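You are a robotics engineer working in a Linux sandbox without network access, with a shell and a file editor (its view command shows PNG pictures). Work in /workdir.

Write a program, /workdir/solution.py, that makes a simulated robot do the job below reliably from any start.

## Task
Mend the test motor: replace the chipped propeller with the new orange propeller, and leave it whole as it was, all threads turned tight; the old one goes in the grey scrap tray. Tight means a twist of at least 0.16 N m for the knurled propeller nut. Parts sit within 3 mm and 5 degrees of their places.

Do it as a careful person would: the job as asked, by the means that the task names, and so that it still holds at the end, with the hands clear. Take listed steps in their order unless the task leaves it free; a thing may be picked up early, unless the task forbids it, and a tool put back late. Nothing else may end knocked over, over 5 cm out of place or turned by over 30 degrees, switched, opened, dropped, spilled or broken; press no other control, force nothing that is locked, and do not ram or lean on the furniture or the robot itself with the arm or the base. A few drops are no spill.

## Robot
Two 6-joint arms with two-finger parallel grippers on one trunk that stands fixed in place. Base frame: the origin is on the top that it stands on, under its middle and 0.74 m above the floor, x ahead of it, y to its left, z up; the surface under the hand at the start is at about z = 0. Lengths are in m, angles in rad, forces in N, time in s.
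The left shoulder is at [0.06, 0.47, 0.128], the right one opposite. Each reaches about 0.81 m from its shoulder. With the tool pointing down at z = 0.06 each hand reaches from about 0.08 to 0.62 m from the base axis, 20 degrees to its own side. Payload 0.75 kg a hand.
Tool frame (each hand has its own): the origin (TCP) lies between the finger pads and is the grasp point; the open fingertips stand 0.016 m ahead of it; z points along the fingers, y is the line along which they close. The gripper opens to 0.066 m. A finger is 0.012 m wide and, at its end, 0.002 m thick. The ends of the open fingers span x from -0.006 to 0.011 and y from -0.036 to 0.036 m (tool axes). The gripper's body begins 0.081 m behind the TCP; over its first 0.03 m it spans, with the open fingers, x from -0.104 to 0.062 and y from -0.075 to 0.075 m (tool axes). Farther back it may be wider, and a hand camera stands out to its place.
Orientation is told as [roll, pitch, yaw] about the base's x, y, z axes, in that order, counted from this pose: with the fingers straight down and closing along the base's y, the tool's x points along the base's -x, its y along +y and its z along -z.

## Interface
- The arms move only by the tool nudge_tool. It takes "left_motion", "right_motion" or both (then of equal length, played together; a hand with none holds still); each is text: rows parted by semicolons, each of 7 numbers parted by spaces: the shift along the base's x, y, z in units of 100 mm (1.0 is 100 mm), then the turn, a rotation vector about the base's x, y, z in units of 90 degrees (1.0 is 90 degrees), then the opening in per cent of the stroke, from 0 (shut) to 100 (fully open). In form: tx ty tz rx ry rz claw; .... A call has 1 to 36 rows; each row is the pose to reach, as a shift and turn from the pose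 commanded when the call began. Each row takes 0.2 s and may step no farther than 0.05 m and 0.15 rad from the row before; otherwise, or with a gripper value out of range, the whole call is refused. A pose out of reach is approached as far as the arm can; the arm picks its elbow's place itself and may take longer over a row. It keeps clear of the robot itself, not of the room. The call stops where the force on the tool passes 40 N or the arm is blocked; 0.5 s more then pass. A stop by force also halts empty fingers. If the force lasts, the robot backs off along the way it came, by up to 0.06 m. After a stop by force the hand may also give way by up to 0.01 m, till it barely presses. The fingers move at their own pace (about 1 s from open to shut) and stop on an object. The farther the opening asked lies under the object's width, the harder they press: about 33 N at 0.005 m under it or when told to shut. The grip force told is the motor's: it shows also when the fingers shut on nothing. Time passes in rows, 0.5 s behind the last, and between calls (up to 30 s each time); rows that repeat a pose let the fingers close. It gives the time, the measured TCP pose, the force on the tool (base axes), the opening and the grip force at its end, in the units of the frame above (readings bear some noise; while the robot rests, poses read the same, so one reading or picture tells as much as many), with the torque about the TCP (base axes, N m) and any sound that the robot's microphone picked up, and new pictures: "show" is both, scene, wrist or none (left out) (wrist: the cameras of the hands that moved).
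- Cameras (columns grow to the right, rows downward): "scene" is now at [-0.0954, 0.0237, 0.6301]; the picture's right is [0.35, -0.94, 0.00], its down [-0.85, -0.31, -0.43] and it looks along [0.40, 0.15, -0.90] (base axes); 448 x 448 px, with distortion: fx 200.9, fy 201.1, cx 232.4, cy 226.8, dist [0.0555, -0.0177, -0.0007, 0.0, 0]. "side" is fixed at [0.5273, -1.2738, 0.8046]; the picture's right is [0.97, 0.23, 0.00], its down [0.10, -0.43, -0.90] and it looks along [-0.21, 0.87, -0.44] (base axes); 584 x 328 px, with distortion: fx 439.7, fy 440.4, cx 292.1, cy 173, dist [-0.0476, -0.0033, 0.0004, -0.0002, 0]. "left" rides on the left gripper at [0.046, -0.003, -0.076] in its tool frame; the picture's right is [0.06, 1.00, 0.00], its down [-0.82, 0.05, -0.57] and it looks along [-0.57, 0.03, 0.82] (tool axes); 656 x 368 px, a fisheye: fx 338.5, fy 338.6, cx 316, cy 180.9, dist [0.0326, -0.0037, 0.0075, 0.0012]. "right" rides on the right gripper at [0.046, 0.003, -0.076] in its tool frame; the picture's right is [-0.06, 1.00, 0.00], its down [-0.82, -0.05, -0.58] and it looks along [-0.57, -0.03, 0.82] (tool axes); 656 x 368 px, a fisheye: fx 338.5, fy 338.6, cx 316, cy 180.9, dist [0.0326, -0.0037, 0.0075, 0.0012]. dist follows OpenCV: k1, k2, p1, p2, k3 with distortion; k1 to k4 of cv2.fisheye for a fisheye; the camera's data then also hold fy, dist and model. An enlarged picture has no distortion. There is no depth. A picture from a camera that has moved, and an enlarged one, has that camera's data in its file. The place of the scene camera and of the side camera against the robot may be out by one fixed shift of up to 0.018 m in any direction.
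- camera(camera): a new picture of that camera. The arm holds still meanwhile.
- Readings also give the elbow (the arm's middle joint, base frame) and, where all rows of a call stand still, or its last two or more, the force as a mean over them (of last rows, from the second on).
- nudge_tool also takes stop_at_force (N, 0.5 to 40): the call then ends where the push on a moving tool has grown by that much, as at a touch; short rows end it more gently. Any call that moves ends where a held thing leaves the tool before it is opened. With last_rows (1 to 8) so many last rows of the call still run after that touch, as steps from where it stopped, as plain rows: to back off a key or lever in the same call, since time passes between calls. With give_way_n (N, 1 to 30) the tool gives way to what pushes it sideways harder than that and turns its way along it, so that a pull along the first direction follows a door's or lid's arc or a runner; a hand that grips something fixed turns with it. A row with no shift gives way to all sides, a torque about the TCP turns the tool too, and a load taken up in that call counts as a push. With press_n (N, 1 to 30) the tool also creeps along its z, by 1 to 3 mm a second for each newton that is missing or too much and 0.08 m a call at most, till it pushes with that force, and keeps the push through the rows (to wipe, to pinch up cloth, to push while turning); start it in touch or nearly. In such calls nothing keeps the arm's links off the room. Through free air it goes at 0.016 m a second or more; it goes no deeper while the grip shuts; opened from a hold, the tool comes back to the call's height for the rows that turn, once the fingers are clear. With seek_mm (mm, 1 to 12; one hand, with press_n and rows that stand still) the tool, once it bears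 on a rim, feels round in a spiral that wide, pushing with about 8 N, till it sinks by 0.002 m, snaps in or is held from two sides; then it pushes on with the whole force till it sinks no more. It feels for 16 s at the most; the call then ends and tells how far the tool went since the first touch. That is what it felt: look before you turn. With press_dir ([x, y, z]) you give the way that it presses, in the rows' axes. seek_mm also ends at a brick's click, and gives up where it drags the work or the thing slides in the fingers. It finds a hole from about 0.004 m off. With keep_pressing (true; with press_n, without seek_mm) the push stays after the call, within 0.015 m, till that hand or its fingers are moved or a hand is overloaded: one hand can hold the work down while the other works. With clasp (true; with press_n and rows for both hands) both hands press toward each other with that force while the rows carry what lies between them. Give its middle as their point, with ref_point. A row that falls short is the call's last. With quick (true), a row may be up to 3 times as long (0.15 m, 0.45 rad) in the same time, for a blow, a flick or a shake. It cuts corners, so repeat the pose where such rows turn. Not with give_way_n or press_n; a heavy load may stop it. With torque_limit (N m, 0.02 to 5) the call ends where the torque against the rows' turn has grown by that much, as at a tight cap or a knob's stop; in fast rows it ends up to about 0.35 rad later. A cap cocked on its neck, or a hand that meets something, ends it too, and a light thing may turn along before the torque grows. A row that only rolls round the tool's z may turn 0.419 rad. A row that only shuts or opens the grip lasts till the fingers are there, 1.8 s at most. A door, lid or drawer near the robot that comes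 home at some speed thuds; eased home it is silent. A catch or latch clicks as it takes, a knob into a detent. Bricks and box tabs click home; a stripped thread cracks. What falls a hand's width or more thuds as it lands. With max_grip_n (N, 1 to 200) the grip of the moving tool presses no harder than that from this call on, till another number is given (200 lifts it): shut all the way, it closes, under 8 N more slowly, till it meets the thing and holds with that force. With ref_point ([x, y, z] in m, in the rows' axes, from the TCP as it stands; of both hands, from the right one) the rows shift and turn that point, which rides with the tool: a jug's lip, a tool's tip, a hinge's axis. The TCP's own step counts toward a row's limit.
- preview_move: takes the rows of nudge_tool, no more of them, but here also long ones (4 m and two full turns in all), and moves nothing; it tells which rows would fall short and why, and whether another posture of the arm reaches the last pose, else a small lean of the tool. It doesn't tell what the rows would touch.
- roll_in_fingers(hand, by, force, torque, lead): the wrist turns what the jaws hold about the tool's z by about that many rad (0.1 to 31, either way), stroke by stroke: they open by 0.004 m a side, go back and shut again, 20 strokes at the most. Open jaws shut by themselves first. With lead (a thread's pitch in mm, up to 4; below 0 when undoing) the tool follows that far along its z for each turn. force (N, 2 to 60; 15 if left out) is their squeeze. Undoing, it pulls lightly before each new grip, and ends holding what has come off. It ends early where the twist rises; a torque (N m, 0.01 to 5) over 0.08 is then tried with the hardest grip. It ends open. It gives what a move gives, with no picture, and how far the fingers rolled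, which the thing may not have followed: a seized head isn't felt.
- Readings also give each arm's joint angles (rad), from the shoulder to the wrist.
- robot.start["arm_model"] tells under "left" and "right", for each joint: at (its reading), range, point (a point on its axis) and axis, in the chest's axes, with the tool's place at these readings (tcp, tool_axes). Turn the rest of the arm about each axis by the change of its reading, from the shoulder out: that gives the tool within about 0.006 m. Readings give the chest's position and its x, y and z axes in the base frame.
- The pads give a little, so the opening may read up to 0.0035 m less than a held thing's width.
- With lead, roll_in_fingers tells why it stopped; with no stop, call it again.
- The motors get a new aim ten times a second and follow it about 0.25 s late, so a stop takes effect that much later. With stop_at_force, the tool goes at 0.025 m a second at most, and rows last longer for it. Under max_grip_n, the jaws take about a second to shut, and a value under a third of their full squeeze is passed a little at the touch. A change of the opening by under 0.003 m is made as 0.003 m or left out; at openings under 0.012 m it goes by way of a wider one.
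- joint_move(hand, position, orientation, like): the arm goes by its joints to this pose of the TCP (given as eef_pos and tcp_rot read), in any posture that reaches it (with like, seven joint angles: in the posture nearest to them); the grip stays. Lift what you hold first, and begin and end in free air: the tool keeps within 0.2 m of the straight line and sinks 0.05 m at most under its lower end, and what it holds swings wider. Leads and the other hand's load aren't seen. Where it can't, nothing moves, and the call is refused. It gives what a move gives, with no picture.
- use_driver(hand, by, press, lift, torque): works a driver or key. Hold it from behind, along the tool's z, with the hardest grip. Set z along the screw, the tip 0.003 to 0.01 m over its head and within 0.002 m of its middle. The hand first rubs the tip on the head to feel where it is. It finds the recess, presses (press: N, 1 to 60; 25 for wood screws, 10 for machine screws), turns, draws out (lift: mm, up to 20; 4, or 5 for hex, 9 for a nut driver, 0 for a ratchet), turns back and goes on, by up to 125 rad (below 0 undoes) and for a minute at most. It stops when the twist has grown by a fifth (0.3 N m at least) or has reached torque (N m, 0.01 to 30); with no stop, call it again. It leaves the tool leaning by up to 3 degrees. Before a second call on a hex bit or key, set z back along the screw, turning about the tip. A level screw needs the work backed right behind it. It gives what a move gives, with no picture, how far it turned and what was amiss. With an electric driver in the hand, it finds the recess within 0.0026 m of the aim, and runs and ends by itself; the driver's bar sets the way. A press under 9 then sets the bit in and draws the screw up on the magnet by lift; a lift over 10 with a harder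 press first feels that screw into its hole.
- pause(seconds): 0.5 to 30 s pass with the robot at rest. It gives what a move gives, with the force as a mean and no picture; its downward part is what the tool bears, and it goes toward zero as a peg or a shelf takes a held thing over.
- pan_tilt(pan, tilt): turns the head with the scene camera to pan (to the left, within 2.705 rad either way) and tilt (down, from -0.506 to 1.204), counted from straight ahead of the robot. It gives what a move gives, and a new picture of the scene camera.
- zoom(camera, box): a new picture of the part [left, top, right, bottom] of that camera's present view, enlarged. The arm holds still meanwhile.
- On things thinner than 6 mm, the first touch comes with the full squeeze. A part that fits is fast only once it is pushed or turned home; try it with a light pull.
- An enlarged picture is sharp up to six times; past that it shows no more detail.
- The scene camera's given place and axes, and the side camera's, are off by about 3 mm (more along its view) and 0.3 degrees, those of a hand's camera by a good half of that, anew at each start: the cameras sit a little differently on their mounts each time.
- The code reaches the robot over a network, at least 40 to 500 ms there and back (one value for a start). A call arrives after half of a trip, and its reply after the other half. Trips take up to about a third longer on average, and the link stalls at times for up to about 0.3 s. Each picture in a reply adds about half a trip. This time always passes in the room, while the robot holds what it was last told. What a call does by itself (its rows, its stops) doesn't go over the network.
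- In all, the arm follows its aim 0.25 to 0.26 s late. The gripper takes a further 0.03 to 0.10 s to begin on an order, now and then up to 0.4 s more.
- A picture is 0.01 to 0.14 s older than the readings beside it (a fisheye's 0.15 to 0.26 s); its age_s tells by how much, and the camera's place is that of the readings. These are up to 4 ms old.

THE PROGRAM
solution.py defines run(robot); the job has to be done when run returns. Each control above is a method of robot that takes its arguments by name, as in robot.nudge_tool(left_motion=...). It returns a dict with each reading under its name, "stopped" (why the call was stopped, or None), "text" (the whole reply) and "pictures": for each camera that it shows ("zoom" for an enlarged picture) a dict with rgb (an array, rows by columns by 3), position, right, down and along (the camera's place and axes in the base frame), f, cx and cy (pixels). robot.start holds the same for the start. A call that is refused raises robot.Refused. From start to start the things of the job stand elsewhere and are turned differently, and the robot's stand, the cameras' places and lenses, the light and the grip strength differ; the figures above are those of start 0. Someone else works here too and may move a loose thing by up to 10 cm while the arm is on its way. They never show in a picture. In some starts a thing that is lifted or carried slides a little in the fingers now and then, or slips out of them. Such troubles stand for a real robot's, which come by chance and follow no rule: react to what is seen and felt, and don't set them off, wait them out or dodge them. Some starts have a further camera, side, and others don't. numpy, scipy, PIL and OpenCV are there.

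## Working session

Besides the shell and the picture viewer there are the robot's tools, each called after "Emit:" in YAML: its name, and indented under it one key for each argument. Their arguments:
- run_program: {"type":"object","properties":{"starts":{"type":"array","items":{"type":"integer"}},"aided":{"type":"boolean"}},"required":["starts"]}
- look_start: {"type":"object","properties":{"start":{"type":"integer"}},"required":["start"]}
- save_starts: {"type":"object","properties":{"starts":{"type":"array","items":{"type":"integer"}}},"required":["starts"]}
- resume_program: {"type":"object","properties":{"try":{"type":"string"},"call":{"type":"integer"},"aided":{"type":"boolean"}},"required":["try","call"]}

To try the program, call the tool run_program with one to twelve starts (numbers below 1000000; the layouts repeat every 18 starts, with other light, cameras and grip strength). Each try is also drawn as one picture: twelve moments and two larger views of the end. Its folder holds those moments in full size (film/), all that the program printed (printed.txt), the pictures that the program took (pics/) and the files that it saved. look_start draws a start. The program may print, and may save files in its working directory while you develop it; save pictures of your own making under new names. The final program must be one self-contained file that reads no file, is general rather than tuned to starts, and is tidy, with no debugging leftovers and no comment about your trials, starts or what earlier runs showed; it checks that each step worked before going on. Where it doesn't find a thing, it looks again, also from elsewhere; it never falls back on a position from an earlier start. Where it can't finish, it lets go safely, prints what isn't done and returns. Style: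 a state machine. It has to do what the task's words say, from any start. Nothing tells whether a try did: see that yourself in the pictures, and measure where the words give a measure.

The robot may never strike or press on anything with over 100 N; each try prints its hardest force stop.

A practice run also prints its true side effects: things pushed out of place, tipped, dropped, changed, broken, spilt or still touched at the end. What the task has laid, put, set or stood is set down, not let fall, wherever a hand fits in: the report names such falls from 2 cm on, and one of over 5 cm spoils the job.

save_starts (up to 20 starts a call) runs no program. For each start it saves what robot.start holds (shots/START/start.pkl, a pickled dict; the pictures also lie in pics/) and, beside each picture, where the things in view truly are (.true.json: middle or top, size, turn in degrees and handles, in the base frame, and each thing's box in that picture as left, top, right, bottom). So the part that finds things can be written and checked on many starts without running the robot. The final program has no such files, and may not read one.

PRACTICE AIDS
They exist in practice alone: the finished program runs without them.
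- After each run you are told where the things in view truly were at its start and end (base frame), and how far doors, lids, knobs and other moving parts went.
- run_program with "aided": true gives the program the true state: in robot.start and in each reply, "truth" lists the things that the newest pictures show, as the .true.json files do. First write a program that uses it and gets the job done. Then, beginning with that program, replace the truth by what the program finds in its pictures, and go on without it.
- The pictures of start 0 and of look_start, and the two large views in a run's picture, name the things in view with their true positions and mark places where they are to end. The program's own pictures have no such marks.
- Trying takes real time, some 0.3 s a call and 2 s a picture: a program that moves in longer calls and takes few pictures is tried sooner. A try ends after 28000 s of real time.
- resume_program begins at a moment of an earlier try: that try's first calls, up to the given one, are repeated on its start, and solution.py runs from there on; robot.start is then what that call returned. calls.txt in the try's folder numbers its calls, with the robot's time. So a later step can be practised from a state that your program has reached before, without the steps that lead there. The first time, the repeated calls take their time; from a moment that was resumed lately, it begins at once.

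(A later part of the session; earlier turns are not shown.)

View /workdir/runs/002_start0/pics/009_zoom.png

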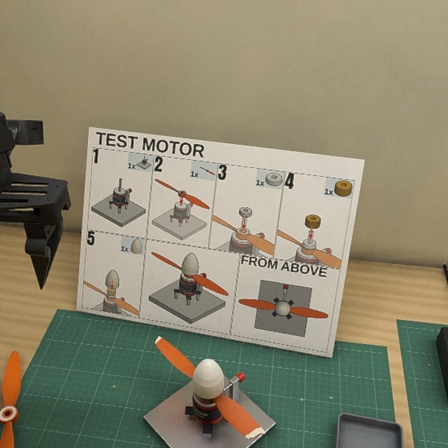

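View /workdir/runs/002_start0/pics/002_zoom.png

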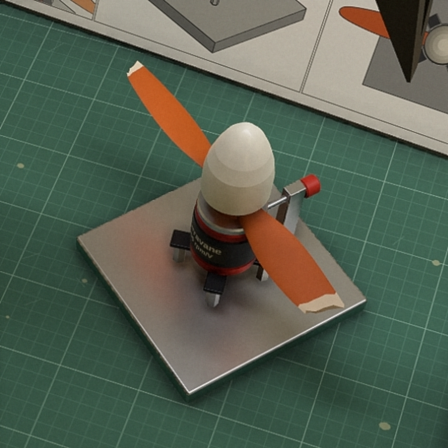

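View /workdir/runs/002_start0/pics/003_zoom.png

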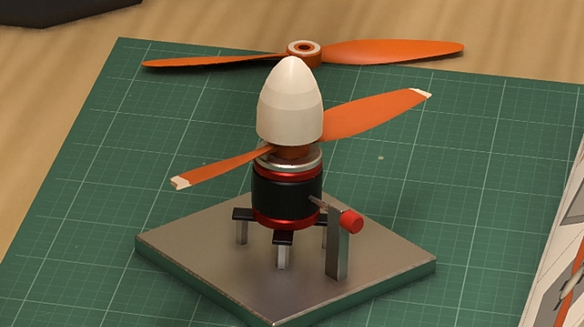

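View /workdir/runs/002_start0/pics/004_zoom.png

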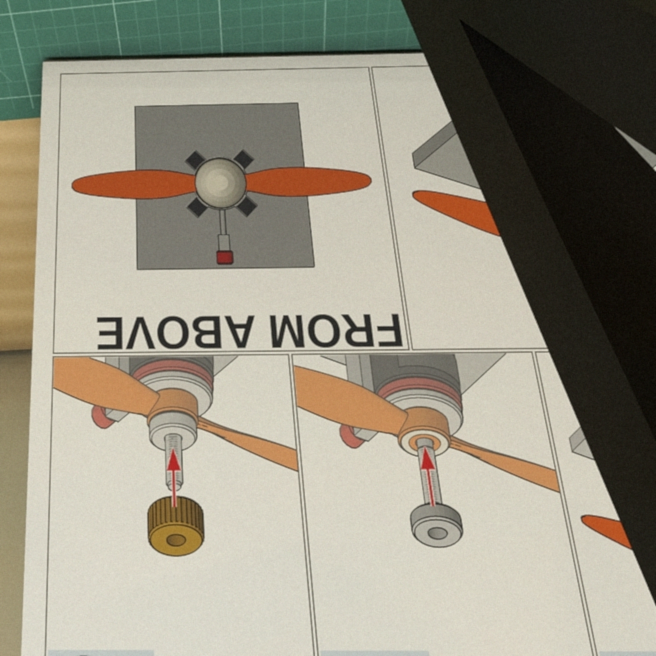

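View /workdir/runs/002_start0/film.png

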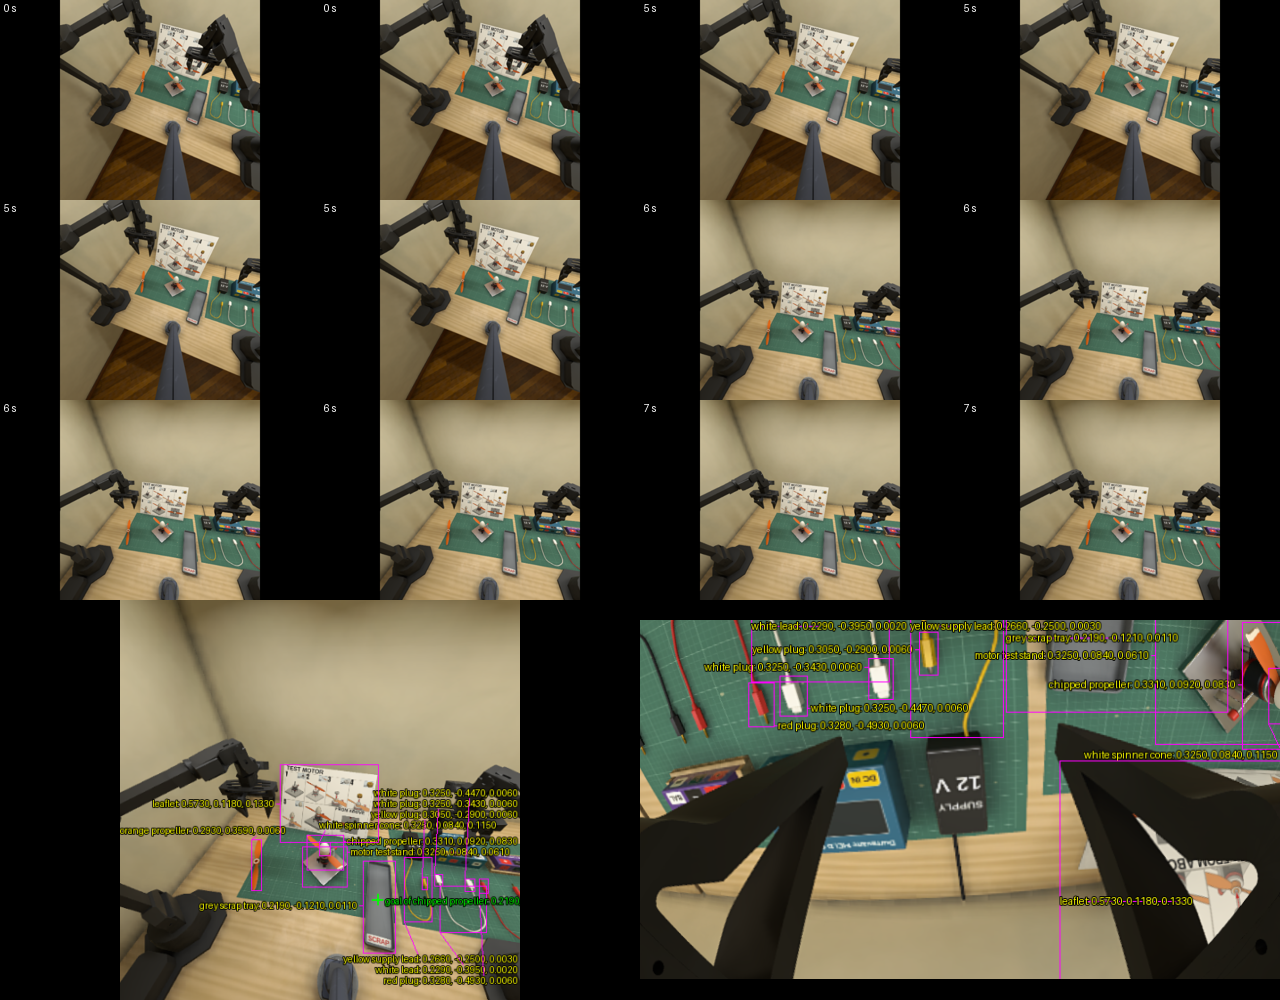

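```bash
cd /workdir; cat > solution.py <<'EOF'
import numpy as np
def run(robot):
    r=robot.nudge_tool(right_motion=";".join(f"0 {-0.3*i:.3f} 0 0 0 0 100" for i in range(1,9)))
    r=robot.pan_tilt(pan=0.15,tilt=0.7)
    r=robot.zoom(camera="scene", box=[176,186,236,246])
    r=robot.zoom(camera="scene", box=[226,190,290,254])
    r=robot.zoom(camera="scene", box=[176,215,236,275])
EOF
python3 -c "
import pickle,numpy as np,cv2
ims=[]
for i in range(18):
    s=pickle.load(open(f'shots/{i}/start.pkl','rb'))
    im=s['pictures']['scene']['rgb'][60:330,90:380].copy()
    cv2.putText(im,str(i),(5,20),0,0.7,(255,255,0),2)
    ims.append(im)
    p=s['pictures']['scene']; q=s['pictures']['left']
    print(i,p['position'],p['f'],p['rgb'].shape,q['f'],q['cx'],q['cy'],q['rgb'].shape,s['pictures']['side']['position'])
g=np.vstack([np.hstack(ims[k*6:k*6+6]) for k in range(3)])
cv2.imwrite('pics/all.png',g[:,:,::-1])
"
```

```text
0 [-0.0954  0.0237  0.6301] 200.9 (448, 448, 3) 338.5 316.0 180.9 (368, 656, 3) [ 0.5273 -1.2738  0.8046]
1 [-0.0916  0.0168  0.6314] 196.3 (448, 448, 3) 338.5 316.0 180.9 (368, 656, 3) [-0.3249 -0.7083  0.337 ]
2 [-0.085   0.015   0.6367] 204.5 (448, 448, 3) 338.5 316.0 180.9 (368, 656, 3) [ 0.0606 -0.7078  0.3193]
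3 [-0.0776  0.02    0.6457] 181.2 (448, 448, 3) 338.5 316.0 180.9 (368, 656, 3) [-0.3381 -0.6499  0.5061]
4 [-0.0706  0.0021  0.6516] 188.4 (448, 448, 3) 338.5 316.0 180.9 (368, 656, 3) [-0.2528 -0.5055  0.3117]
5 [-0.0791  0.0158  0.6429] 202.3 (448, 448, 3) 338.5 316.0 180.9 (368, 656, 3) [-0.2669 -0.5797  0.3155]
6 [-0.0975  0.0034  0.6255] 198.6 (448, 448, 3) 338.5 316.0 180.9 (368, 656, 3) [ 0.2222 -0.9873  0.601 ]
7 [-0.0924  0.011   0.6298] 229.8 (448, 448, 3) 338.5 316.0 180.9 (368, 656, 3) [-0.3276 -0.7253  0.4288]
8 [-0.0865  0.0046  0.6341] 213.9 (448, 448, 3) 338.5 316.0 180.9 (368, 656, 3) [-0.2666 -0.4981  0.3439]
9 [-0.073   0.0149  0.6499] 179.7 (448, 448, 3) 338.5 316.0 180.9 (368, 656, 3) [ 0.5833 -1.0796  0.4047]
10 [-0.0815  0.0211  0.6416] 186.6 (448, 448, 3) 338.5 316.0 180.9 (368, 656, 3) [-0.2132 -0.5043  0.4007]
11 [-0.0972  0.0333  0.6319] 212.7 (448, 448, 3) 338.5 316.0 180.9 (368, 656, 3) [-0.3246 -0.6252  0.4987]
12 [-0.0956  0.0217  0.6295] 215.1 (448, 448, 3) 338.5 316.0 180.9 (368, 656, 3) [ 0.596  -0.6299  0.3767]
13 [-0.097   0.0202  0.6281] 188.5 (448, 448, 3) 338.5 316.0 180.9 (368, 656, 3) [-0.2531 -0.4446  0.341 ]
14 [-0.0802 -0.0033  0.6401] 186.0 (448, 448, 3) 338.5 316.0 180.9 (368, 656, 3) [-0.4236 -0.8041  0.4569]
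15 [-0.0897  0.0137  0.6324] 184.7 (448, 448, 3) 338.5 316.0 180.9 (368, 656, 3) [ 0.0465 -0.6666  0.3159]
16 [-0.0833  0.0265  0.6415] 198.5 (448, 448, 3) 338.5 316.0 180.9 (368, 656, 3) [-0.4496 -0.7206  0.5137]
17 [-0.0723  0.0191  0.6519] 178.4 (448, 448, 3) 338.5 316.0 180.9 (368, 656, 3) [-0.1864 -0.7809  0.4728]
```

Emit:
run_program:
  starts: [0]
  aided: true

```text
start 0: the program ran to its end; ended at 5 s after 5 calls; force stops 0; side effects: none; picture: runs/003_start0/film.png
truly, at the start (base frame, m): motor test stand middle [0.325, 0.084, 0.061], turned -130.0 degrees; orange propeller middle [0.293, 0.359, 0.006], turned -160.0 degrees; white spinner cone middle [0.325, 0.084, 0.115], turned -130.0 degrees; chipped propeller middle [0.331, 0.092, 0.083], turned -130.0 degrees; scrap top [0.219, -0.121, 0.004], turned -94.0 degrees; grey scrap tray middle [0.219, -0.121, 0.011], turned -94.0 degrees; yellow supply lead middle [0.266, -0.25, 0.003]; leaflet middle [0.573, 0.118, 0.133], turned -95.0 degrees; yellow plug middle [0.305, -0.29, 0.006], turned -90.0 degrees; white plug middle [0.325, -0.343, 0.006], turned -90.0 degrees
truly, at the end (base frame, m): motor test stand middle [0.325, 0.084, 0.061], turned -130.0 degrees; orange propeller middle [0.293, 0.359, 0.006], turned -160.0 degrees; white spinner cone middle [0.325, 0.084, 0.115], turned -130.0 degrees; chipped propeller middle [0.331, 0.092, 0.083], turned -130.0 degrees; scrap top [0.219, -0.121, 0.004], turned -94.0 degrees; yellow plug middle [0.305, -0.29, 0.006], turned -90.0 degrees; yellow supply lead middle [0.266, -0.25, 0.003]; white plug middle [0.325, -0.343, 0.006], turned -90.0 degrees; white lead middle [0.229, -0.395, 0.002]; grey scrap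 tray middle [0.219, -0.121, 0.011], turned -94.0 degrees; white plug middle [0.325, -0.447, 0.006], turned -90.0 degrees; red plug middle [0.328, -0.493, 0.006], turned -90.0 degrees; leaflet middle [0.573, 0.118, 0.133], turned -95.0 degrees
```

View /workdir/pics/all.png

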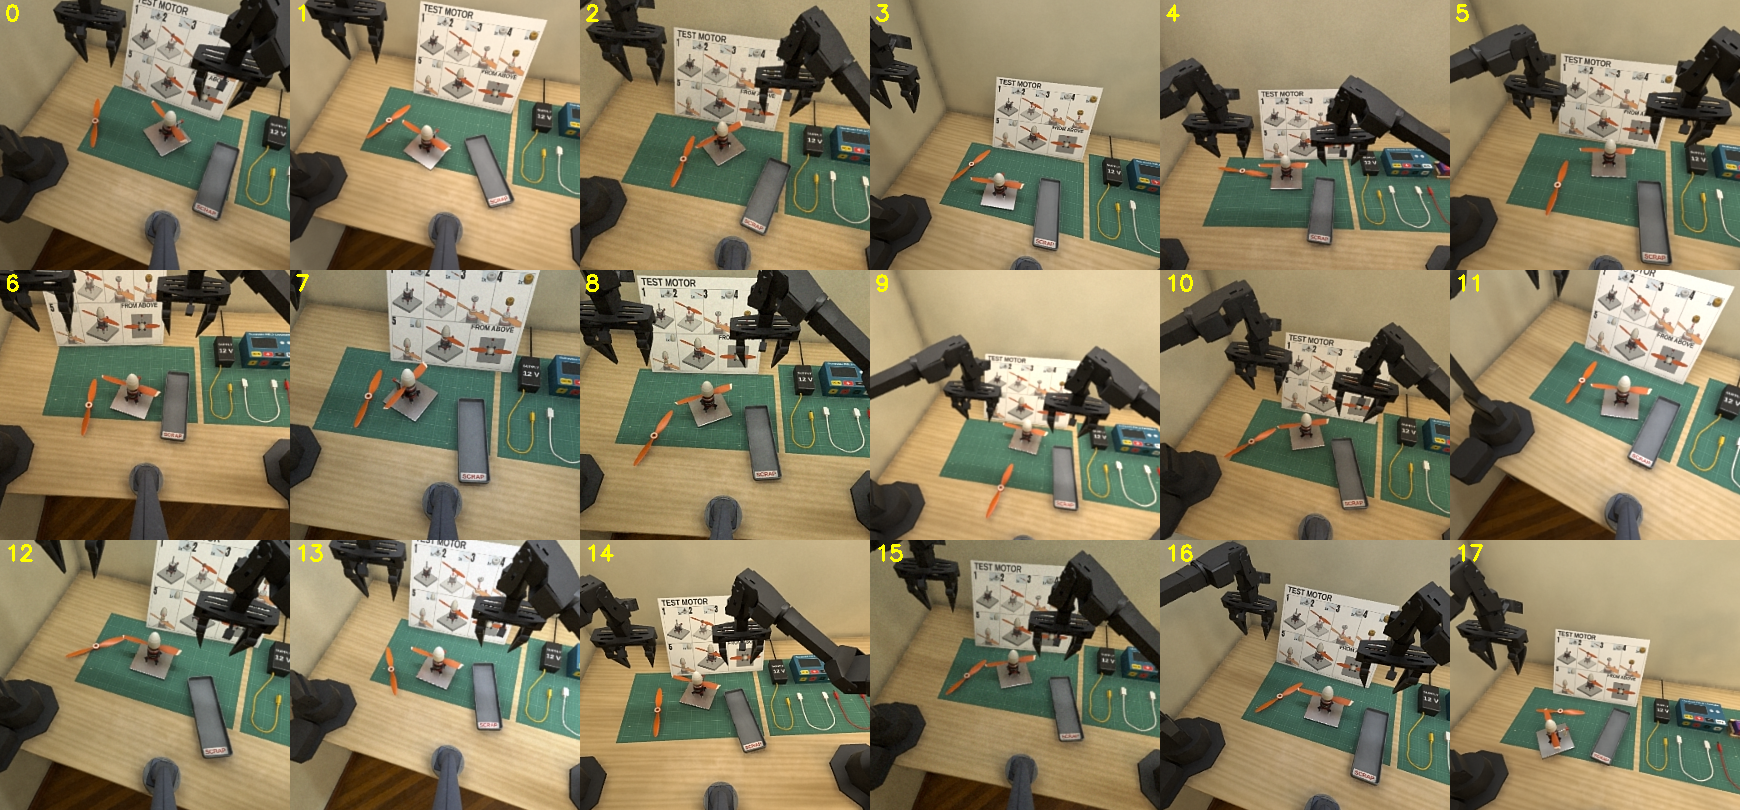

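```bash
cd /workdir; python3 -c "
import cv2,numpy as np
ims=[cv2.imread(f'runs/003_start0/pics/00{i}_zoom.png') for i in (3,4,5)]
cv2.imwrite('pics/leaf.png',cv2.resize(np.hstack(ims),None,fx=1.3,fy=1.3,interpolation=cv2.INTER_CUBIC))
"
```

```text
(no output)
```

View /workdir/pics/leaf.png

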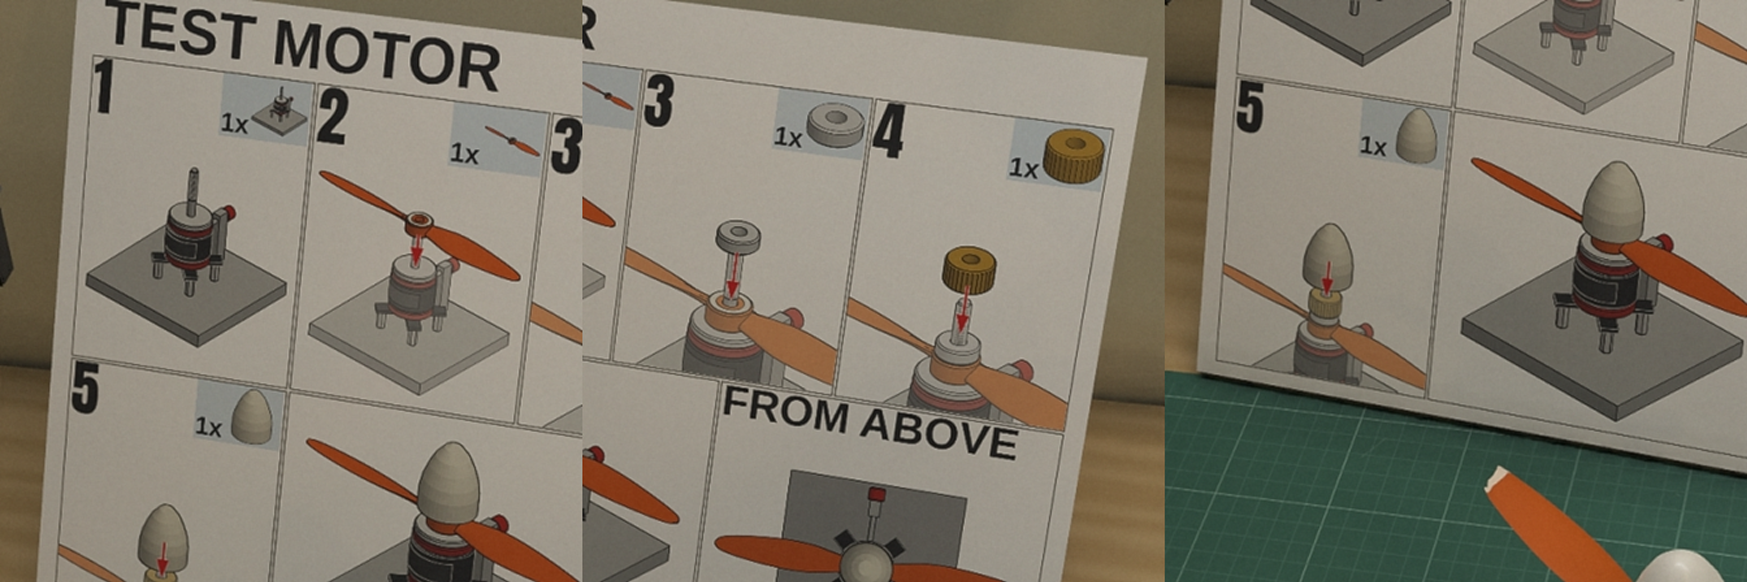

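```bash
mkdir -p /workdir/dev; cd /workdir/dev; cat > base.py <<'EOF'
import math, pickle, time
import numpy as np, cv2
from scipy.spatial.transform import Rotation as Rot
np.set_printoptions(precision=4, suppress=True, linewidth=200)
DOWN=np.diag([-1.,1.,-1.])
def rot_of(rpy): return Rot.from_euler('xyz',rpy).as_matrix()@DOWN
def rpy_of(R): return Rot.from_matrix(R@DOWN).as_euler('xyz')
def rotvec(R): return Rot.from_matrix(R).as_rotvec()
def expm(v): return Rot.from_rotvec(v).as_matrix()
LOG=[]
class Arm:
    def __init__(s,robot,side='left'):
        s.robot=robot; s.side=side; s.r=robot.start; s.claw=100
    def take(s,r,tag=''):
        if s.side+'_eef_pos' in r: s.r=r
        LOG.append((tag,r)); return r
    @property
    def p(s): return np.array(s.r[s.side+'_eef_pos'])
    @property
    def R(s): return rot_of(s.r[s.side+'_tcp_rot'])
    def say(s,tag=''):
        r=s.r; k=s.side
        print(f"{tag:14s} t={r['time_s']:.1f} p={s.p} rpy={np.array(r[k+'_tcp_rot'])} F={r[k+'_force']} T={r[k+'_wrist_torque']} w={r[k+'_gripper_width']} g={r[k+'_grip_force']} stop={r['stopped']}")
    def rows(s,rows,**kw):
        t=';'.join(' '.join(f'{x:.5f}' for x in [*(np.array(d)*10),*(np.array(w)/(math.pi/2)),c]) for d,w,c in rows)
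        return s.take(s.robot.nudge_tool(**{s.side+'_motion':t},**kw))
    def shift(s,d=(0,0,0),w=(0,0,0),claw=None,step=0.02,hold=0,**kw):
        if claw is not None: s.claw=claw
        d=np.array(d,float); w=np.array(w,float)
        n=min(36-hold,max(1,math.ceil(max(np.linalg.norm(d)/step,np.linalg.norm(w)/0.12))))
        return s.rows([(d*i/n,w*i/n,s.claw) for i in range(1,n+1)]+[(d,w,s.claw)]*hold,**kw)
    def goto(s,p,R,it=1,**kw):
        for i in range(it):
            r=s.shift(np.array(p)-s.p,rotvec(R@s.R.T),**kw)
        return r
    def pic(s,tag='',cam=None):
        r=s.robot.camera(camera=cam or s.side); LOG.append((tag,dict(r,arm=s.r))); return r
    def zoom(s,box,tag='',cam=None):
        r=s.robot.zoom(camera=cam or s.side,box=[int(b) for b in box]); LOG.append((tag,dict(r,arm=s.r))); return r
def thing(r,name):
    t=r['truth']
    if isinstance(t,dict): t=t.get('things',t)
    for o in t:
        if o['name']==name: return o
def save():
    pickle.dump(LOG,open('log.pkl','wb'))
EOF
cat > e1.py <<'EOF'
def run(robot):
    import os; print(os.getcwd(), os.listdir('.'))
    L=Arm(robot); Rr=Arm(robot,'right')
    print(str(robot.start['truth'])[:700])
    st=thing(robot.start,'motor test stand'); c=np.array(st['centre']); yaw=math.radians(st['yaw'])
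    Rr.goto([0.25,-0.35,0.28],rot_of([0,0,0]))
    R=rot_of([0,0,yaw])
    L.goto([c[0],c[1],0.25],R); L.say('a')
    L.goto([c[0],c[1],0.25],R); L.say('b')
    r=L.pic('h25'); print(r.keys()); print(r['text'])
    for i in range(4):
        L.goto([c[0],c[1],0.18],R); L.say('c')
    L.pic('h18')
    for ax in range(3):
        for sgn in (1,1,1,1,-1,-1,-1,-1,-1,-1,1,1):
            d=np.zeros(3); d[ax]=0.001*sgn
            L.shift(d); L.say(f'{ax} {sgn}')
    L.pic('h18b')
    L.pic('scene',cam='scene')
    L.goto([c[0],c[1],0.18],rot_of([0,0,0]),it=2); L.say('d')
    L.pic('yaw0')
    L.pic('scene',cam='scene')
    save()
EOF
cat base.py e1.py > ../solution.py
```

```text
(no output)
```

Emit:
run_program:
  starts: [0]
  aided: true

```text
start 0: the program ran to its end; ended at 57 s after 51 calls; force stops 0; side effects: none; picture: runs/004_start0/film.png
truly, at the start (base frame, m): motor test stand middle [0.325, 0.084, 0.061], turned -130.0 degrees; orange propeller middle [0.293, 0.359, 0.006], turned -160.0 degrees; white spinner cone middle [0.325, 0.084, 0.115], turned -130.0 degrees; chipped propeller middle [0.331, 0.092, 0.083], turned -130.0 degrees; scrap top [0.219, -0.121, 0.004], turned -94.0 degrees; grey scrap tray middle [0.219, -0.121, 0.011], turned -94.0 degrees; yellow supply lead middle [0.266, -0.25, 0.003]; leaflet middle [0.573, 0.118, 0.133], turned -95.0 degrees; yellow plug middle [0.305, -0.29, 0.006], turned -90.0 degrees; white plug middle [0.325, -0.343, 0.006], turned -90.0 degrees
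truly, at the end (base frame, m): motor test stand middle [0.325, 0.084, 0.061], turned -130.0 degrees; orange propeller middle [0.293, 0.359, 0.006], turned -160.0 degrees; white spinner cone middle [0.325, 0.084, 0.115], turned -130.0 degrees; chipped propeller middle [0.331, 0.092, 0.083], turned -130.0 degrees; scrap top [0.219, -0.121, 0.004], turned -94.0 degrees; leaflet middle [0.573, 0.118, 0.133], turned -95.0 degrees; white lead middle [0.229, -0.395, 0.002]; grey scrap tray middle [0.219, -0.121, 0.011], turned -94.0 degrees; white plug middle [0.325, -0.343, 0.006], turned -90.0 degrees; yellow plug middle [0.305, -0.29, 0.006], turned -90.0 degrees; yellow supply lead middle [0.266, -0.25, 0.003]; white plug middle [0.325, -0.447, 0.006], turned -90.0 degrees; red plug middle [0.328, -0.493, 0.006], turned -90.0 degrees; purple hard-case pack middle [0.422, -0.625, 0.028], turned -90.0 degrees
2 p=[0.3252 0.0858 0.1872] rpy=[ 0.011 -0.003 -2.257] F=[-2.3, 3.5, -5.0] T=[-0.21, -0.17, -0.02] w=0.066 g=0.0 stop=None
1 -1           t=35.2 p=[0.3257 0.0852 0.189 ] rpy=[ 0.016 -0.004 -2.258] F=[-3.1, 5.8, -5.3] T=[-0.24, -0.21, 0.01] w=0.066 g=0.0 stop=None
1 -1           t=36.2 p=[0.3253 0.0842 0.1905] rpy=[ 0.018 -0.005 -2.26 ] F=[-4.4, 6.3, -5.2] T=[-0.21, -0.16, -0.01] w=0.066 g=0.0 stop=None
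1 1            t=37.1 p=[0.3252 0.0841 0.1907] rpy=[ 0.019 -0.005 -2.26 ] F=[0.9, -1.7, -0.7] T=[-0.01, -0.06, -0.03] w=0.066 g=0.1 stop=None
1 1            t=38.1 p=[0.3251 0.0841 0.1906] rpy=[ 0.018 -0.005 -2.26 ] F=[3.9, -6.7, 3.5] T=[0.04, 0.02, -0.02] w=0.066 g=0.1 stop=None
2 1            t=39.1 p=[0.3251 0.0842 0.1906] rpy=[ 0.018 -0.005 -2.26 ] F=[3.7, -5.6, 1.3] T=[-0.1, -0.08, -0.07] w=0.066 g=0.1 stop=None
2 1            t=40.0 p=[0.325  0.0843 0.1906] rpy=[ 0.018 -0.005 -2.26 ] F=[1.4, -1.3, -1.4] T=[-0.24, -0.19, 0.01] w=0.066 g=0.1 stop=None
2 1            t=41.0 p=[0.3244 0.0847 0.1908] rpy=[ 0.014 -0.003 -2.26 ] F=[0.7, 0.1, -2.9] T=[-0.22, -0.18, -0.05] w=0.066 g=0.0 stop=None
2 1            t=42.0 p=[0.3244 0.0847 0.191 ] rpy=[ 0.016 -0.003 -2.26 ] F=[0.3, -0.5, -3.0] T=[-0.24, -0.16, 0.0] w=0.066 g=0.0 stop=None
2 -1           t=43.0 p=[0.3244 0.0847 0.1912] rpy=[ 0.016 -0.003 -2.26 ] F=[0.5, -0.3, -2.6] T=[-0.19, -0.16, -0.01] w=0.066 g=0.0 stop=None
2 -1           t=43.9 p=[0.3243 0.0847 0.1913] rpy=[ 0.016 -0.003 -2.26 ] F=[4.7, -6.6, 2.4] T=[0.16, 0.05, -0.01] w=0.066 g=0.0 stop=None
2 -1           t=44.9 p=[0.3243 0.0848 0.1912] rpy=[ 0.016 -0.003 -2.26 ] F=[0.6, -1.6, -0.4] T=[0.02, 0.02, 0.02] w=0.066 g=0.1 stop=None
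2 -1           t=45.8 p=[0.3243 0.0848 0.1913] rpy=[ 0.016 -0.005 -2.26 ] F=[3.8, -4.5, 1.5] T=[0.21, 0.11, -0.01] w=0.066 g=0.1 stop=None
2 -1           t=46.8 p=[0.3245 0.0846 0.191 ] rpy=[ 0.017 -0.005 -2.26 ] F=[4.2, -6.5, 4.2] T=[0.22, 0.15, 0.02] w=0.066 g=0.1 stop=None
2 -1           t=47.8 p=[0.3245 0.0849 0.1897] rpy=[ 0.017 -0.005 -2.26 ] F=[3.8, -7.0, 4.0] T=[0.25, 0.15, -0.01] w=0.066 g=0.1 stop=None
2 1            t=48.7 p=[0.3244 0.0851 0.1889] rpy=[ 0.015 -0.005 -2.258] F=[-0.5, -0.8, -1.1] T=[-0.03, -0.08, 0.0] w=0.066 g=0.0 stop=None
2 1            t=49.7 p=[0.3245 0.0851 0.1891] rpy=[ 0.015 -0.005 -2.258] F=[-1.9, 1.2, -2.8] T=[-0.17, -0.18, -0.03] w=0.066 g=0.0 stop=None
d              t=56.1 p=[0.3251 0.0824 0.1747] rpy=[0.012 0.007 0.007] F=[3.8, -6.8, 4.1] T=[0.27, 0.1, 0.0] w=0.066 g=0.1 stop=None
```

```bash
cd /workdir/runs/004_start0; ls . pics; cut -c1-700 printed.txt | head -44
```

```text
.:
calls.txt
film
film.png
log.pkl
pics
printed.txt
solution.py

pics:
000_left.json
000_left.png
000_right.json
000_right.png
000_scene.json
000_scene.png
000_side.json
000_side.png
005_left.json
005_left.png
011_left.json
011_left.png
054_left.json
054_left.png
055_scene.json
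055_scene.png
059_left.json
059_left.png
060_scene.json
060_scene.png
/workdir/runs/004_start0 ['.link', 'solution.py', 'printed.txt', 'pics']
[{'name': 'motor test stand', 'centre': [0.325, 0.084, 0.061], 'size': [0.13, 0.13, 0.122], 'yaw': -130.0, 'tilt': 0, 'foot_top_z': [0.0, 0.122]}, {'name': 'orange propeller', 'centre': [0.293, 0.359, 0.006], 'size': [0.229, 0.025, 0.012], 'yaw': -160.0, 'tilt': 0, 'foot_top_z': [0.0, 0.012]}, {'name': 'white spinner cone', 'centre': [0.325, 0.084, 0.115], 'size': [0.039, 0.039, 0.048], 'yaw': -130.0, 'tilt': 0, 'foot_top_z': [0.091, 0.139]}, {'name': 'chipped propeller', 'centre': [0.331, 0.092, 0.083], 'size': [0.204, 0.025, 0.012], 'yaw': -130.0, 'tilt': 0, 'foot_top_z': [0.077, 0.089]}, {'name': 'scrap', 'top': [0.219, -0.121, 0.004], 'size': [0.079, 0.264], 'yaw': -94.0}, {'name': 'grey
a              t=8.7 p=[0.3246 0.0876 0.2485] rpy=[-0.024 -0.007 -2.26 ] F=[-5.2, 9.0, -3.6] T=[0.04, 0.14, -0.02] w=0.066 g=0.1 stop=None
b              t=9.6 p=[0.324  0.0841 0.2506] rpy=[-0.01   0.    -2.274] F=[-6.6, 11.9, -5.4] T=[0.21, 0.25, 0.02] w=0.066 g=0.1 stop=None
dict_keys(['stopped', 'text', 'taken', 'truth', 'pictures'])
taken
c              t=11.6 p=[0.326  0.0809 0.165 ] rpy=[-0.024  0.007 -2.278] F=[8.8, -12.8, 2.7] T=[0.16, 0.23, 0.03] w=0.066 g=0.1 stop=None
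c              t=12.5 p=[0.3261 0.0824 0.1779] rpy=[ 0.004  0.    -2.274] F=[4.7, -7.5, -1.4] T=[-0.25, -0.13, -0.02] w=0.066 g=0.0 stop=None
c              t=13.5 p=[0.325  0.0842 0.1797] rpy=[ 0.     0.002 -2.271] F=[2.1, -4.7, -4.1] T=[-0.18, -0.17, 0.0] w=0.066 g=0.1 stop=None
c              t=14.4 p=[0.3247 0.0847 0.1801] rpy=[-0.003  0.002 -2.267] F=[3.1, -4.6, -2.4] T=[-0.15, -0.17, -0.02] w=0.066 g=0.1 stop=None
0 1            t=15.8 p=[0.3248 0.0847 0.1806] rpy=[-0.002  0.002 -2.267] F=[4.0, -5.4, -2.3] T=[-0.14, -0.15, 0.0] w=0.066 g=0.2 stop=None
0 1            t=16.8 p=[0.3255 0.084  0.183 ] rpy=[ 0.004  0.    -2.267] F=[-1.9, 2.1, -4.8] T=[-0.16, -0.17, 0.0] w=0.066 g=0.0 stop=None
0 1            t=17.8 p=[0.3261 0.0838 0.1845] rpy=[ 0.007  0.    -2.264] F=[-2.7, 3.4, -3.8] T=[-0.2, -0.22, -0.02] w=0.066 g=0.1 stop=None
0 1            t=18.7 p=[0.3273 0.0847 0.1851] rpy=[ 0.007 -0.001 -2.26 ] F=[-3.1, 3.4, -4.8] T=[-0.2, -0.23, 0.0] w=0.066 g=0.0 stop=None
0 -1           t=19.7 p=[0.3274 0.0846 0.1855] rpy=[ 0.007 -0.001 -2.26 ] F=[-0.5, 0.9, -4.1] T=[-0.2, -0.22, -0.01] w=0.066 g=0.0 stop=None
0 -1           t=20.7 p=[0.3274 0.0847 0.1856] rpy=[ 0.008 -0.001 -2.26 ] F=[5.4, -8.1, 2.3] T=[0.09, -0.04, -0.04] w=0.066 g=0.1 stop=None
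0 -1           t=21.6 p=[0.3275 0.0848 0.1857] rpy=[ 0.008 -0.001 -2.26 ] F=[6.4, -10.3, 3.0] T=[0.08, 0.01, -0.05] w=0.066 g=0.1 stop=None
0 -1           t=22.6 p=[0.3274 0.0849 0.1857] rpy=[ 0.007 -0.001 -2.26 ] F=[6.4, -8.1, 2.7] T=[0.1, 0.0, -0.02] w=0.066 g=0.1 stop=None
0 -1           t=23.6 p=[0.3255 0.0839 0.1855] rpy=[ 0.007 -0.001 -2.26 ] F=[6.2, -9.2, 1.2] T=[-0.02, -0.06, -0.05] w=0.066 g=0.0 stop=None
0 -1           t=24.6 p=[0.3238 0.0847 0.1832] rpy=[ 0.    0.   -2.26] F=[9.7, -11.5, 3.0] T=[0.25, 0.12, -0.02] w=0.066 g=0.0 stop=None
0 1            t=25.5 p=[0.3237 0.0847 0.1829] rpy=[ 0.    0.   -2.26] F=[8.3, -12.2, 3.5] T=[0.28, 0.15, 0.0] w=0.066 g=0.0 stop=None
0 1            t=26.4 p=[0.3238 0.0848 0.1831] rpy=[ 0.     0.    -2.259] F=[0.2, -1.1, -2.8] T=[0.0, -0.05, 0.02] w=0.066 g=0.1 stop=None
1 1            t=27.4 p=[0.3243 0.0851 0.1834] rpy=[ 0.002  0.    -2.259] F=[4.4, -8.6, 1.1] T=[0.19, 0.05, 0.05] w=0.066 g=0.0 stop=None
1 1            t=28.4 p=[0.324  0.0856 0.1826] rpy=[ 0.     0.    -2.259] F=[7.6, -12.4, 3.1] T=[0.22, 0.12, -0.01] w=0.066 g=0.1 stop=None
1 1            t=29.4 p=[0.3241 0.0871 0.1819] rpy=[-0.003  0.002 -2.259] F=[8.9, -12.4, 3.4] T=[0.24, 0.16, 0.01] w=0.066 g=0.1 stop=None
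1 1            t=30.3 p=[0.3237 0.0881 0.1812] rpy=[-0.003  0.002 -2.257] F=[8.5, -12.4, 3.3] T=[0.25, 0.09, 0.01] w=0.066 g=0.0 stop=None
1 -1           t=31.3 p=[0.3237 0.0882 0.1813] rpy=[-0.003  0.002 -2.257] F=[3.1, -5.6, -1.1] T=[0.07, 0.03, 0.01] w=0.066 g=0.0 stop=None
1 -1           t=32.3 p=[0.3245 0.0869 0.1836] rpy=[ 0.005 -0.002 -2.257] F=[-0.6, 1.8, -4.7] T=[-0.19, -0.19, 0.04] w=0.066 g=0.1 stop=None
1 -1           t=33.2 p=[0.3251 0.086  0.1868] rpy=[ 0.011 -0.003 -2.257] F=[-0.9, 4.3, -5.9] T=[-0.21, -0.2, 0.0] w=0.066 g=0.0 stop=None
1 -1           t=34.2 p=[0.3252 0.0858 0.1872] rpy=[ 0.011 -0.003 -2.257] F=[-2.3, 3.5, -5.0] T=[-0.21, -0.17, -0.02] w=0.066 g=0.0 stop=None
1 -1           t=35.2 p=[0.3257 0.0852 0.189 ] rpy=[ 0.016 -0.004 -2.258] F=[-3.1, 5.8, -5.3] T=[-0.24, -0.21, 0.01] w=0.066 g=0.0 stop=None
1 -1           t=36.2 p=[0.3253 0.0842 0.1905] rpy=[ 0.018 -0.005 -2.26 ] F=[-4.4, 6.3, -5.2] T=[-0.21, -0.16, -0.01] w=0.066 g=0.0 stop=None
1 1            t=37.1 p=[0.3252 0.0841 0.1907] rpy=[ 0.019 -0.005 -2.26 ] F=[0.9, -1.7, -0.7] T=[-0.01, -0.06, -0.03] w=0.066 g=0.1 stop=None
1 1            t=38.1 p=[0.3251 0.0841 0.1906] rpy=[ 0.018 -0.005 -2.26 ] F=[3.9, -6.7, 3.5] T=[0.04, 0.02, -0.02] w=0.066 g=0.1 stop=None
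2 1            t=39.1 p=[0.3251 0.0842 0.1906] rpy=[ 0.018 -0.005 -2.26 ] F=[3.7, -5.6, 1.3] T=[-0.1, -0.08, -0.07] w=0.066 g=0.1 stop=None
2 1            t=40.0 p=[0.325  0.0843 0.1906] rpy=[ 0.018 -0.005 -2.26 ] F=[1.4, -1.3, -1.4] T=[-0.24, -0.19, 0.01] w=0.066 g=0.1 stop=None
2 1            t=41.0 p=[0.3244 0.0847 0.1908] rpy=[ 0.014 -0.003 -2.26 ] F=[0.7, 0.1, -2.9] T=[-0.22, -0.18, -0.05] w=0.066 g=0.0 stop=None
2 1            t=42.0 p=[0.3244 0.0847 0.191 ] rpy=[ 0.016 -0.003 -2.26 ] F=[0.3, -0.5, -3.0] T=[-0.24, -0.16, 0.0] w=0.066 g=0.0 stop=None
2 -1           t=43.0 p=[0.3244 0.0847 0.1912] rpy=[ 0.016 -0.003 -2.26 ] F=[0.5, -0.3, -2.6] T=[-0.19, -0.16, -0.01] w=0.066 g=0.0 stop=None
2 -1           t=43.9 p=[0.3243 0.0847 0.1913] rpy=[ 0.016 -0.003 -2.26 ] F=[4.7, -6.6, 2.4] T=[0.16, 0.05, -0.01] w=0.066 g=0.0 stop=None
2 -1           t=44.9 p=[0.3243 0.0848 0.1912] rpy=[ 0.016 -0.003 -2.26 ] F=[0.6, -1.6, -0.4] T=[0.02, 0.02, 0.02] w=0.066 g=0.1 stop=None
2 -1           t=45.8 p=[0.3243 0.0848 0.1913] rpy=[ 0.016 -0.005 -2.26 ] F=[3.8, -4.5, 1.5] T=[0.21, 0.11, -0.01] w=0.066 g=0.1 stop=None
2 -1           t=46.8 p=[0.3245 0.0846 0.191 ] rpy=[ 0.017 -0.005 -2.26 ] F=[4.2, -6.5, 4.2] T=[0.22, 0.15, 0.02] w=0.066 g=0.1 stop=None
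2 -1           t=47.8 p=[0.3245 0.0849 0.1897] rpy=[ 0.017 -0.005 -2.26 ] F=[3.8, -7.0, 4.0] T=[0.25, 0.15, -0.01] w=0.066 g=0.1 stop=None
```

```bash
cd /workdir; cat > dev/mont.py <<'EOF'
import sys,cv2,numpy as np
def mont(files,cols=2,out='/workdir/pics/m.png',h=None,label=True):
    ims=[]
    for f in files:
        im=cv2.imread(f) if isinstance(f,str) else f[:,:,::-1].copy()
        if h: im=cv2.resize(im,None,fx=h/im.shape[0],fy=h/im.shape[0],interpolation=cv2.INTER_AREA if h<im.shape[0] else cv2.INTER_CUBIC)
        if label and isinstance(f,str): cv2.putText(im,f.split('/')[-1][:-4],(4,14),0,0.5,(0,255,255),1)
        ims.append(im)
    H=max(i.shape[0] for i in ims); W=max(i.shape[1] for i in ims)
    rows=(len(ims)+cols-1)//cols
    g=np.zeros((rows*H,cols*W,3),np.uint8)
    for k,i in enumerate(ims): g[k//cols*H:k//cols*H+i.shape[0],k%cols*W:k%cols*W+i.shape[1]]=i
    cv2.imwrite(out,g)
if __name__=='__main__':
    mont(sys.argv[3:],int(sys.argv[1]),h=int(sys.argv[2]) or None)
EOF
cd runs/004_start0/pics; python3 /workdir/dev/mont.py 2 0 005_left.png 011_left.png 054_left.png 059_left.png 055_scene.png 060_scene.png
```

```text
(no output)
```

View /workdir/pics/m.png

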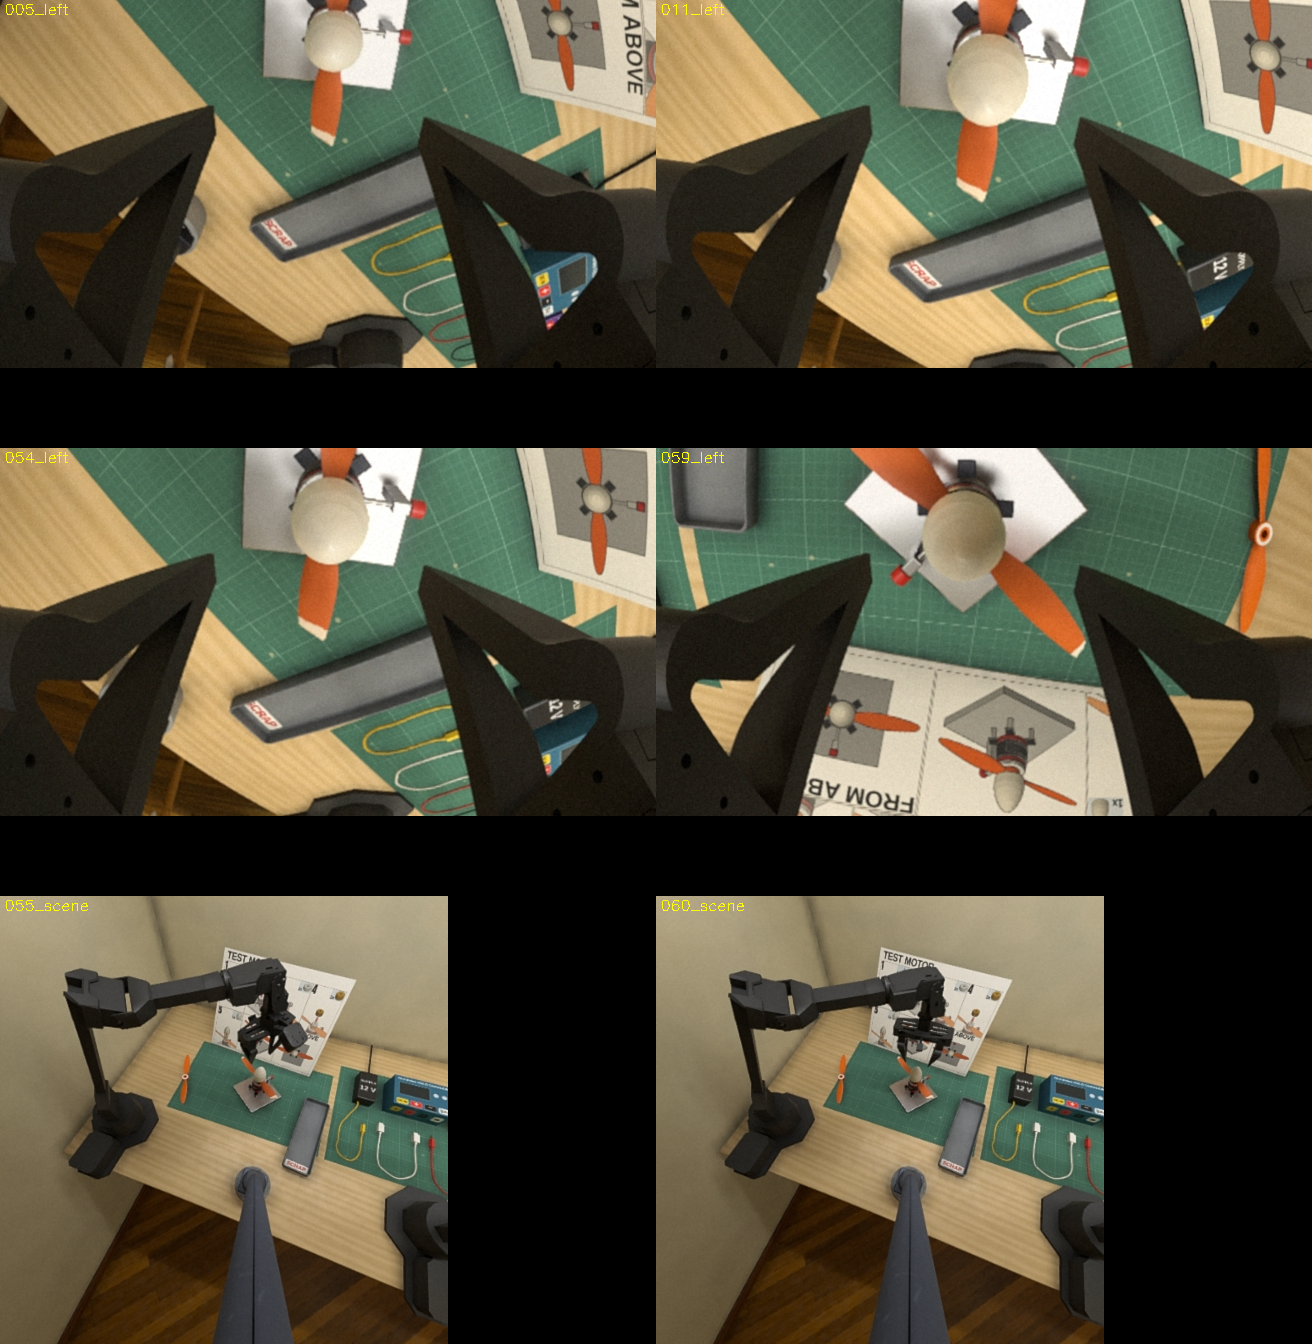

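```bash
cd /workdir/dev; cat > cam.py <<'EOF'
class View:
    """A picture with its camera model and pose."""
    def __init__(s,pic):
        s.rgb=np.asarray(pic['rgb']); s.h,s.w=s.rgb.shape[:2]
        s.pos=np.array(pic['position'],float)
        M=np.column_stack([pic['right'],pic['down'],pic['along']]).astype(float)
        u,_,vt=np.linalg.svd(M); s.R=u@vt
        s.f=np.array([pic['f'],pic.get('fy',pic['f'])],float); s.c=np.array([pic['cx'],pic['cy']],float)
        s.model=pic.get('model'); s.dist=np.array(pic.get('dist',np.zeros(5)),float)
    def pixels(s,Q):
        x,y,z=Q[...,0],Q[...,1],Q[...,2]
        if s.model=='fisheye':
            r=np.hypot(x,y)+1e-12; t=np.arctan2(r,z); t2=t*t; k=s.dist
            g=t*(1+t2*(k[0]+t2*(k[1]+t2*(k[2]+t2*k[3]))))/r
            u,v=x*g,y*g
        else:
            z=np.maximum(z,1e-4); u,v=x/z,y/z
            if s.model:
                k1,k2,p1,p2,k3=s.dist; r2=np.minimum(u*u+v*v,3.0); g=1+r2*(k1+r2*(k2+r2*k3))
                u,v=u*g+2*p1*u*v+p2*(r2+2*u*u),v*g+p1*(r2+2*v*v)+2*p2*u*v
        return np.stack([u,v],-1)*s.f+s.c
    def project(s,P): return s.pixels((np.asarray(P,float)-s.pos)@s.R)
    def rays_cam(s,uv):
        n=(np.asarray(uv,float)-s.c)/s.f
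        if s.model=='fisheye':
            d=np.linalg.norm(n,axis=-1)+1e-12; t=d.copy(); k=s.dist
            for _ in range(8):
                t2=t*t; t=d/(1+t2*(k[0]+t2*(k[1]+t2*(k[2]+t2*k[3]))))
            return np.concatenate([n*(np.sin(t)/d)[...,None],np.cos(t)[...,None]],-1)
        q=np.concatenate([n,np.ones(n.shape[:-1]+(1,))],-1)
        if s.model:
            for _ in range(12): q[...,:2]+=n-(s.pixels(q)-s.c)/s.f
        return q/np.linalg.norm(q,axis=-1,keepdims=True)
    def rays(s,uv): return s.rays_cam(uv)@s.R.T
    def on_plane(s,uv,z=0.):
        d=s.rays(uv); return s.pos+d*((z-s.pos[2])/np.minimum(d[...,2],-1e-6))[...,None]
    def ortho(s,x0,x1,y0,y1,res,z=0.,img=None):
        X,Y=np.meshgrid(np.arange(x0,x1,res),np.arange(y0,y1,res),indexing='ij')
        uv=s.project(np.stack([X,Y,np.full_like(X,z)],-1)).astype(np.float32)
        return cv2.remap(s.rgb if img is None else img,uv[...,0],uv[...,1],cv2.INTER_LINEAR)
EOF
cat > off.py <<'EOF'
exec(open('/workdir/dev/base.py').read()); exec(open('/workdir/dev/cam.py').read())
import json,glob,sys
from mont import mont
def load(f):
    d=json.load(open(f[:-4]+'.json')); d['rgb']=cv2.imread(f)[:,:,::-1].copy(); return View(d)
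EOF
python3 -c "
from off import *
v=load('../runs/002_start0/pics/002_zoom.png')
a=v.ortho(0.2,0.5,-0.05,0.25,0.0005)
v=load('../runs/004_start0/pics/059_left.png')
b=v.ortho(0.2,0.5,-0.05,0.25,0.0005)
v=load('../runs/004_start0/pics/054_left.png')
c=v.ortho(0.2,0.5,-0.05,0.25,0.0005)
for im in (a,b,c):
    for k in range(0,600,100):
        for j in range(0,600,100): cv2.circle(im,(k,j),2,(255,0,255),-1)
mont([a,b,c],3)
"
```

```text
(no output)
```

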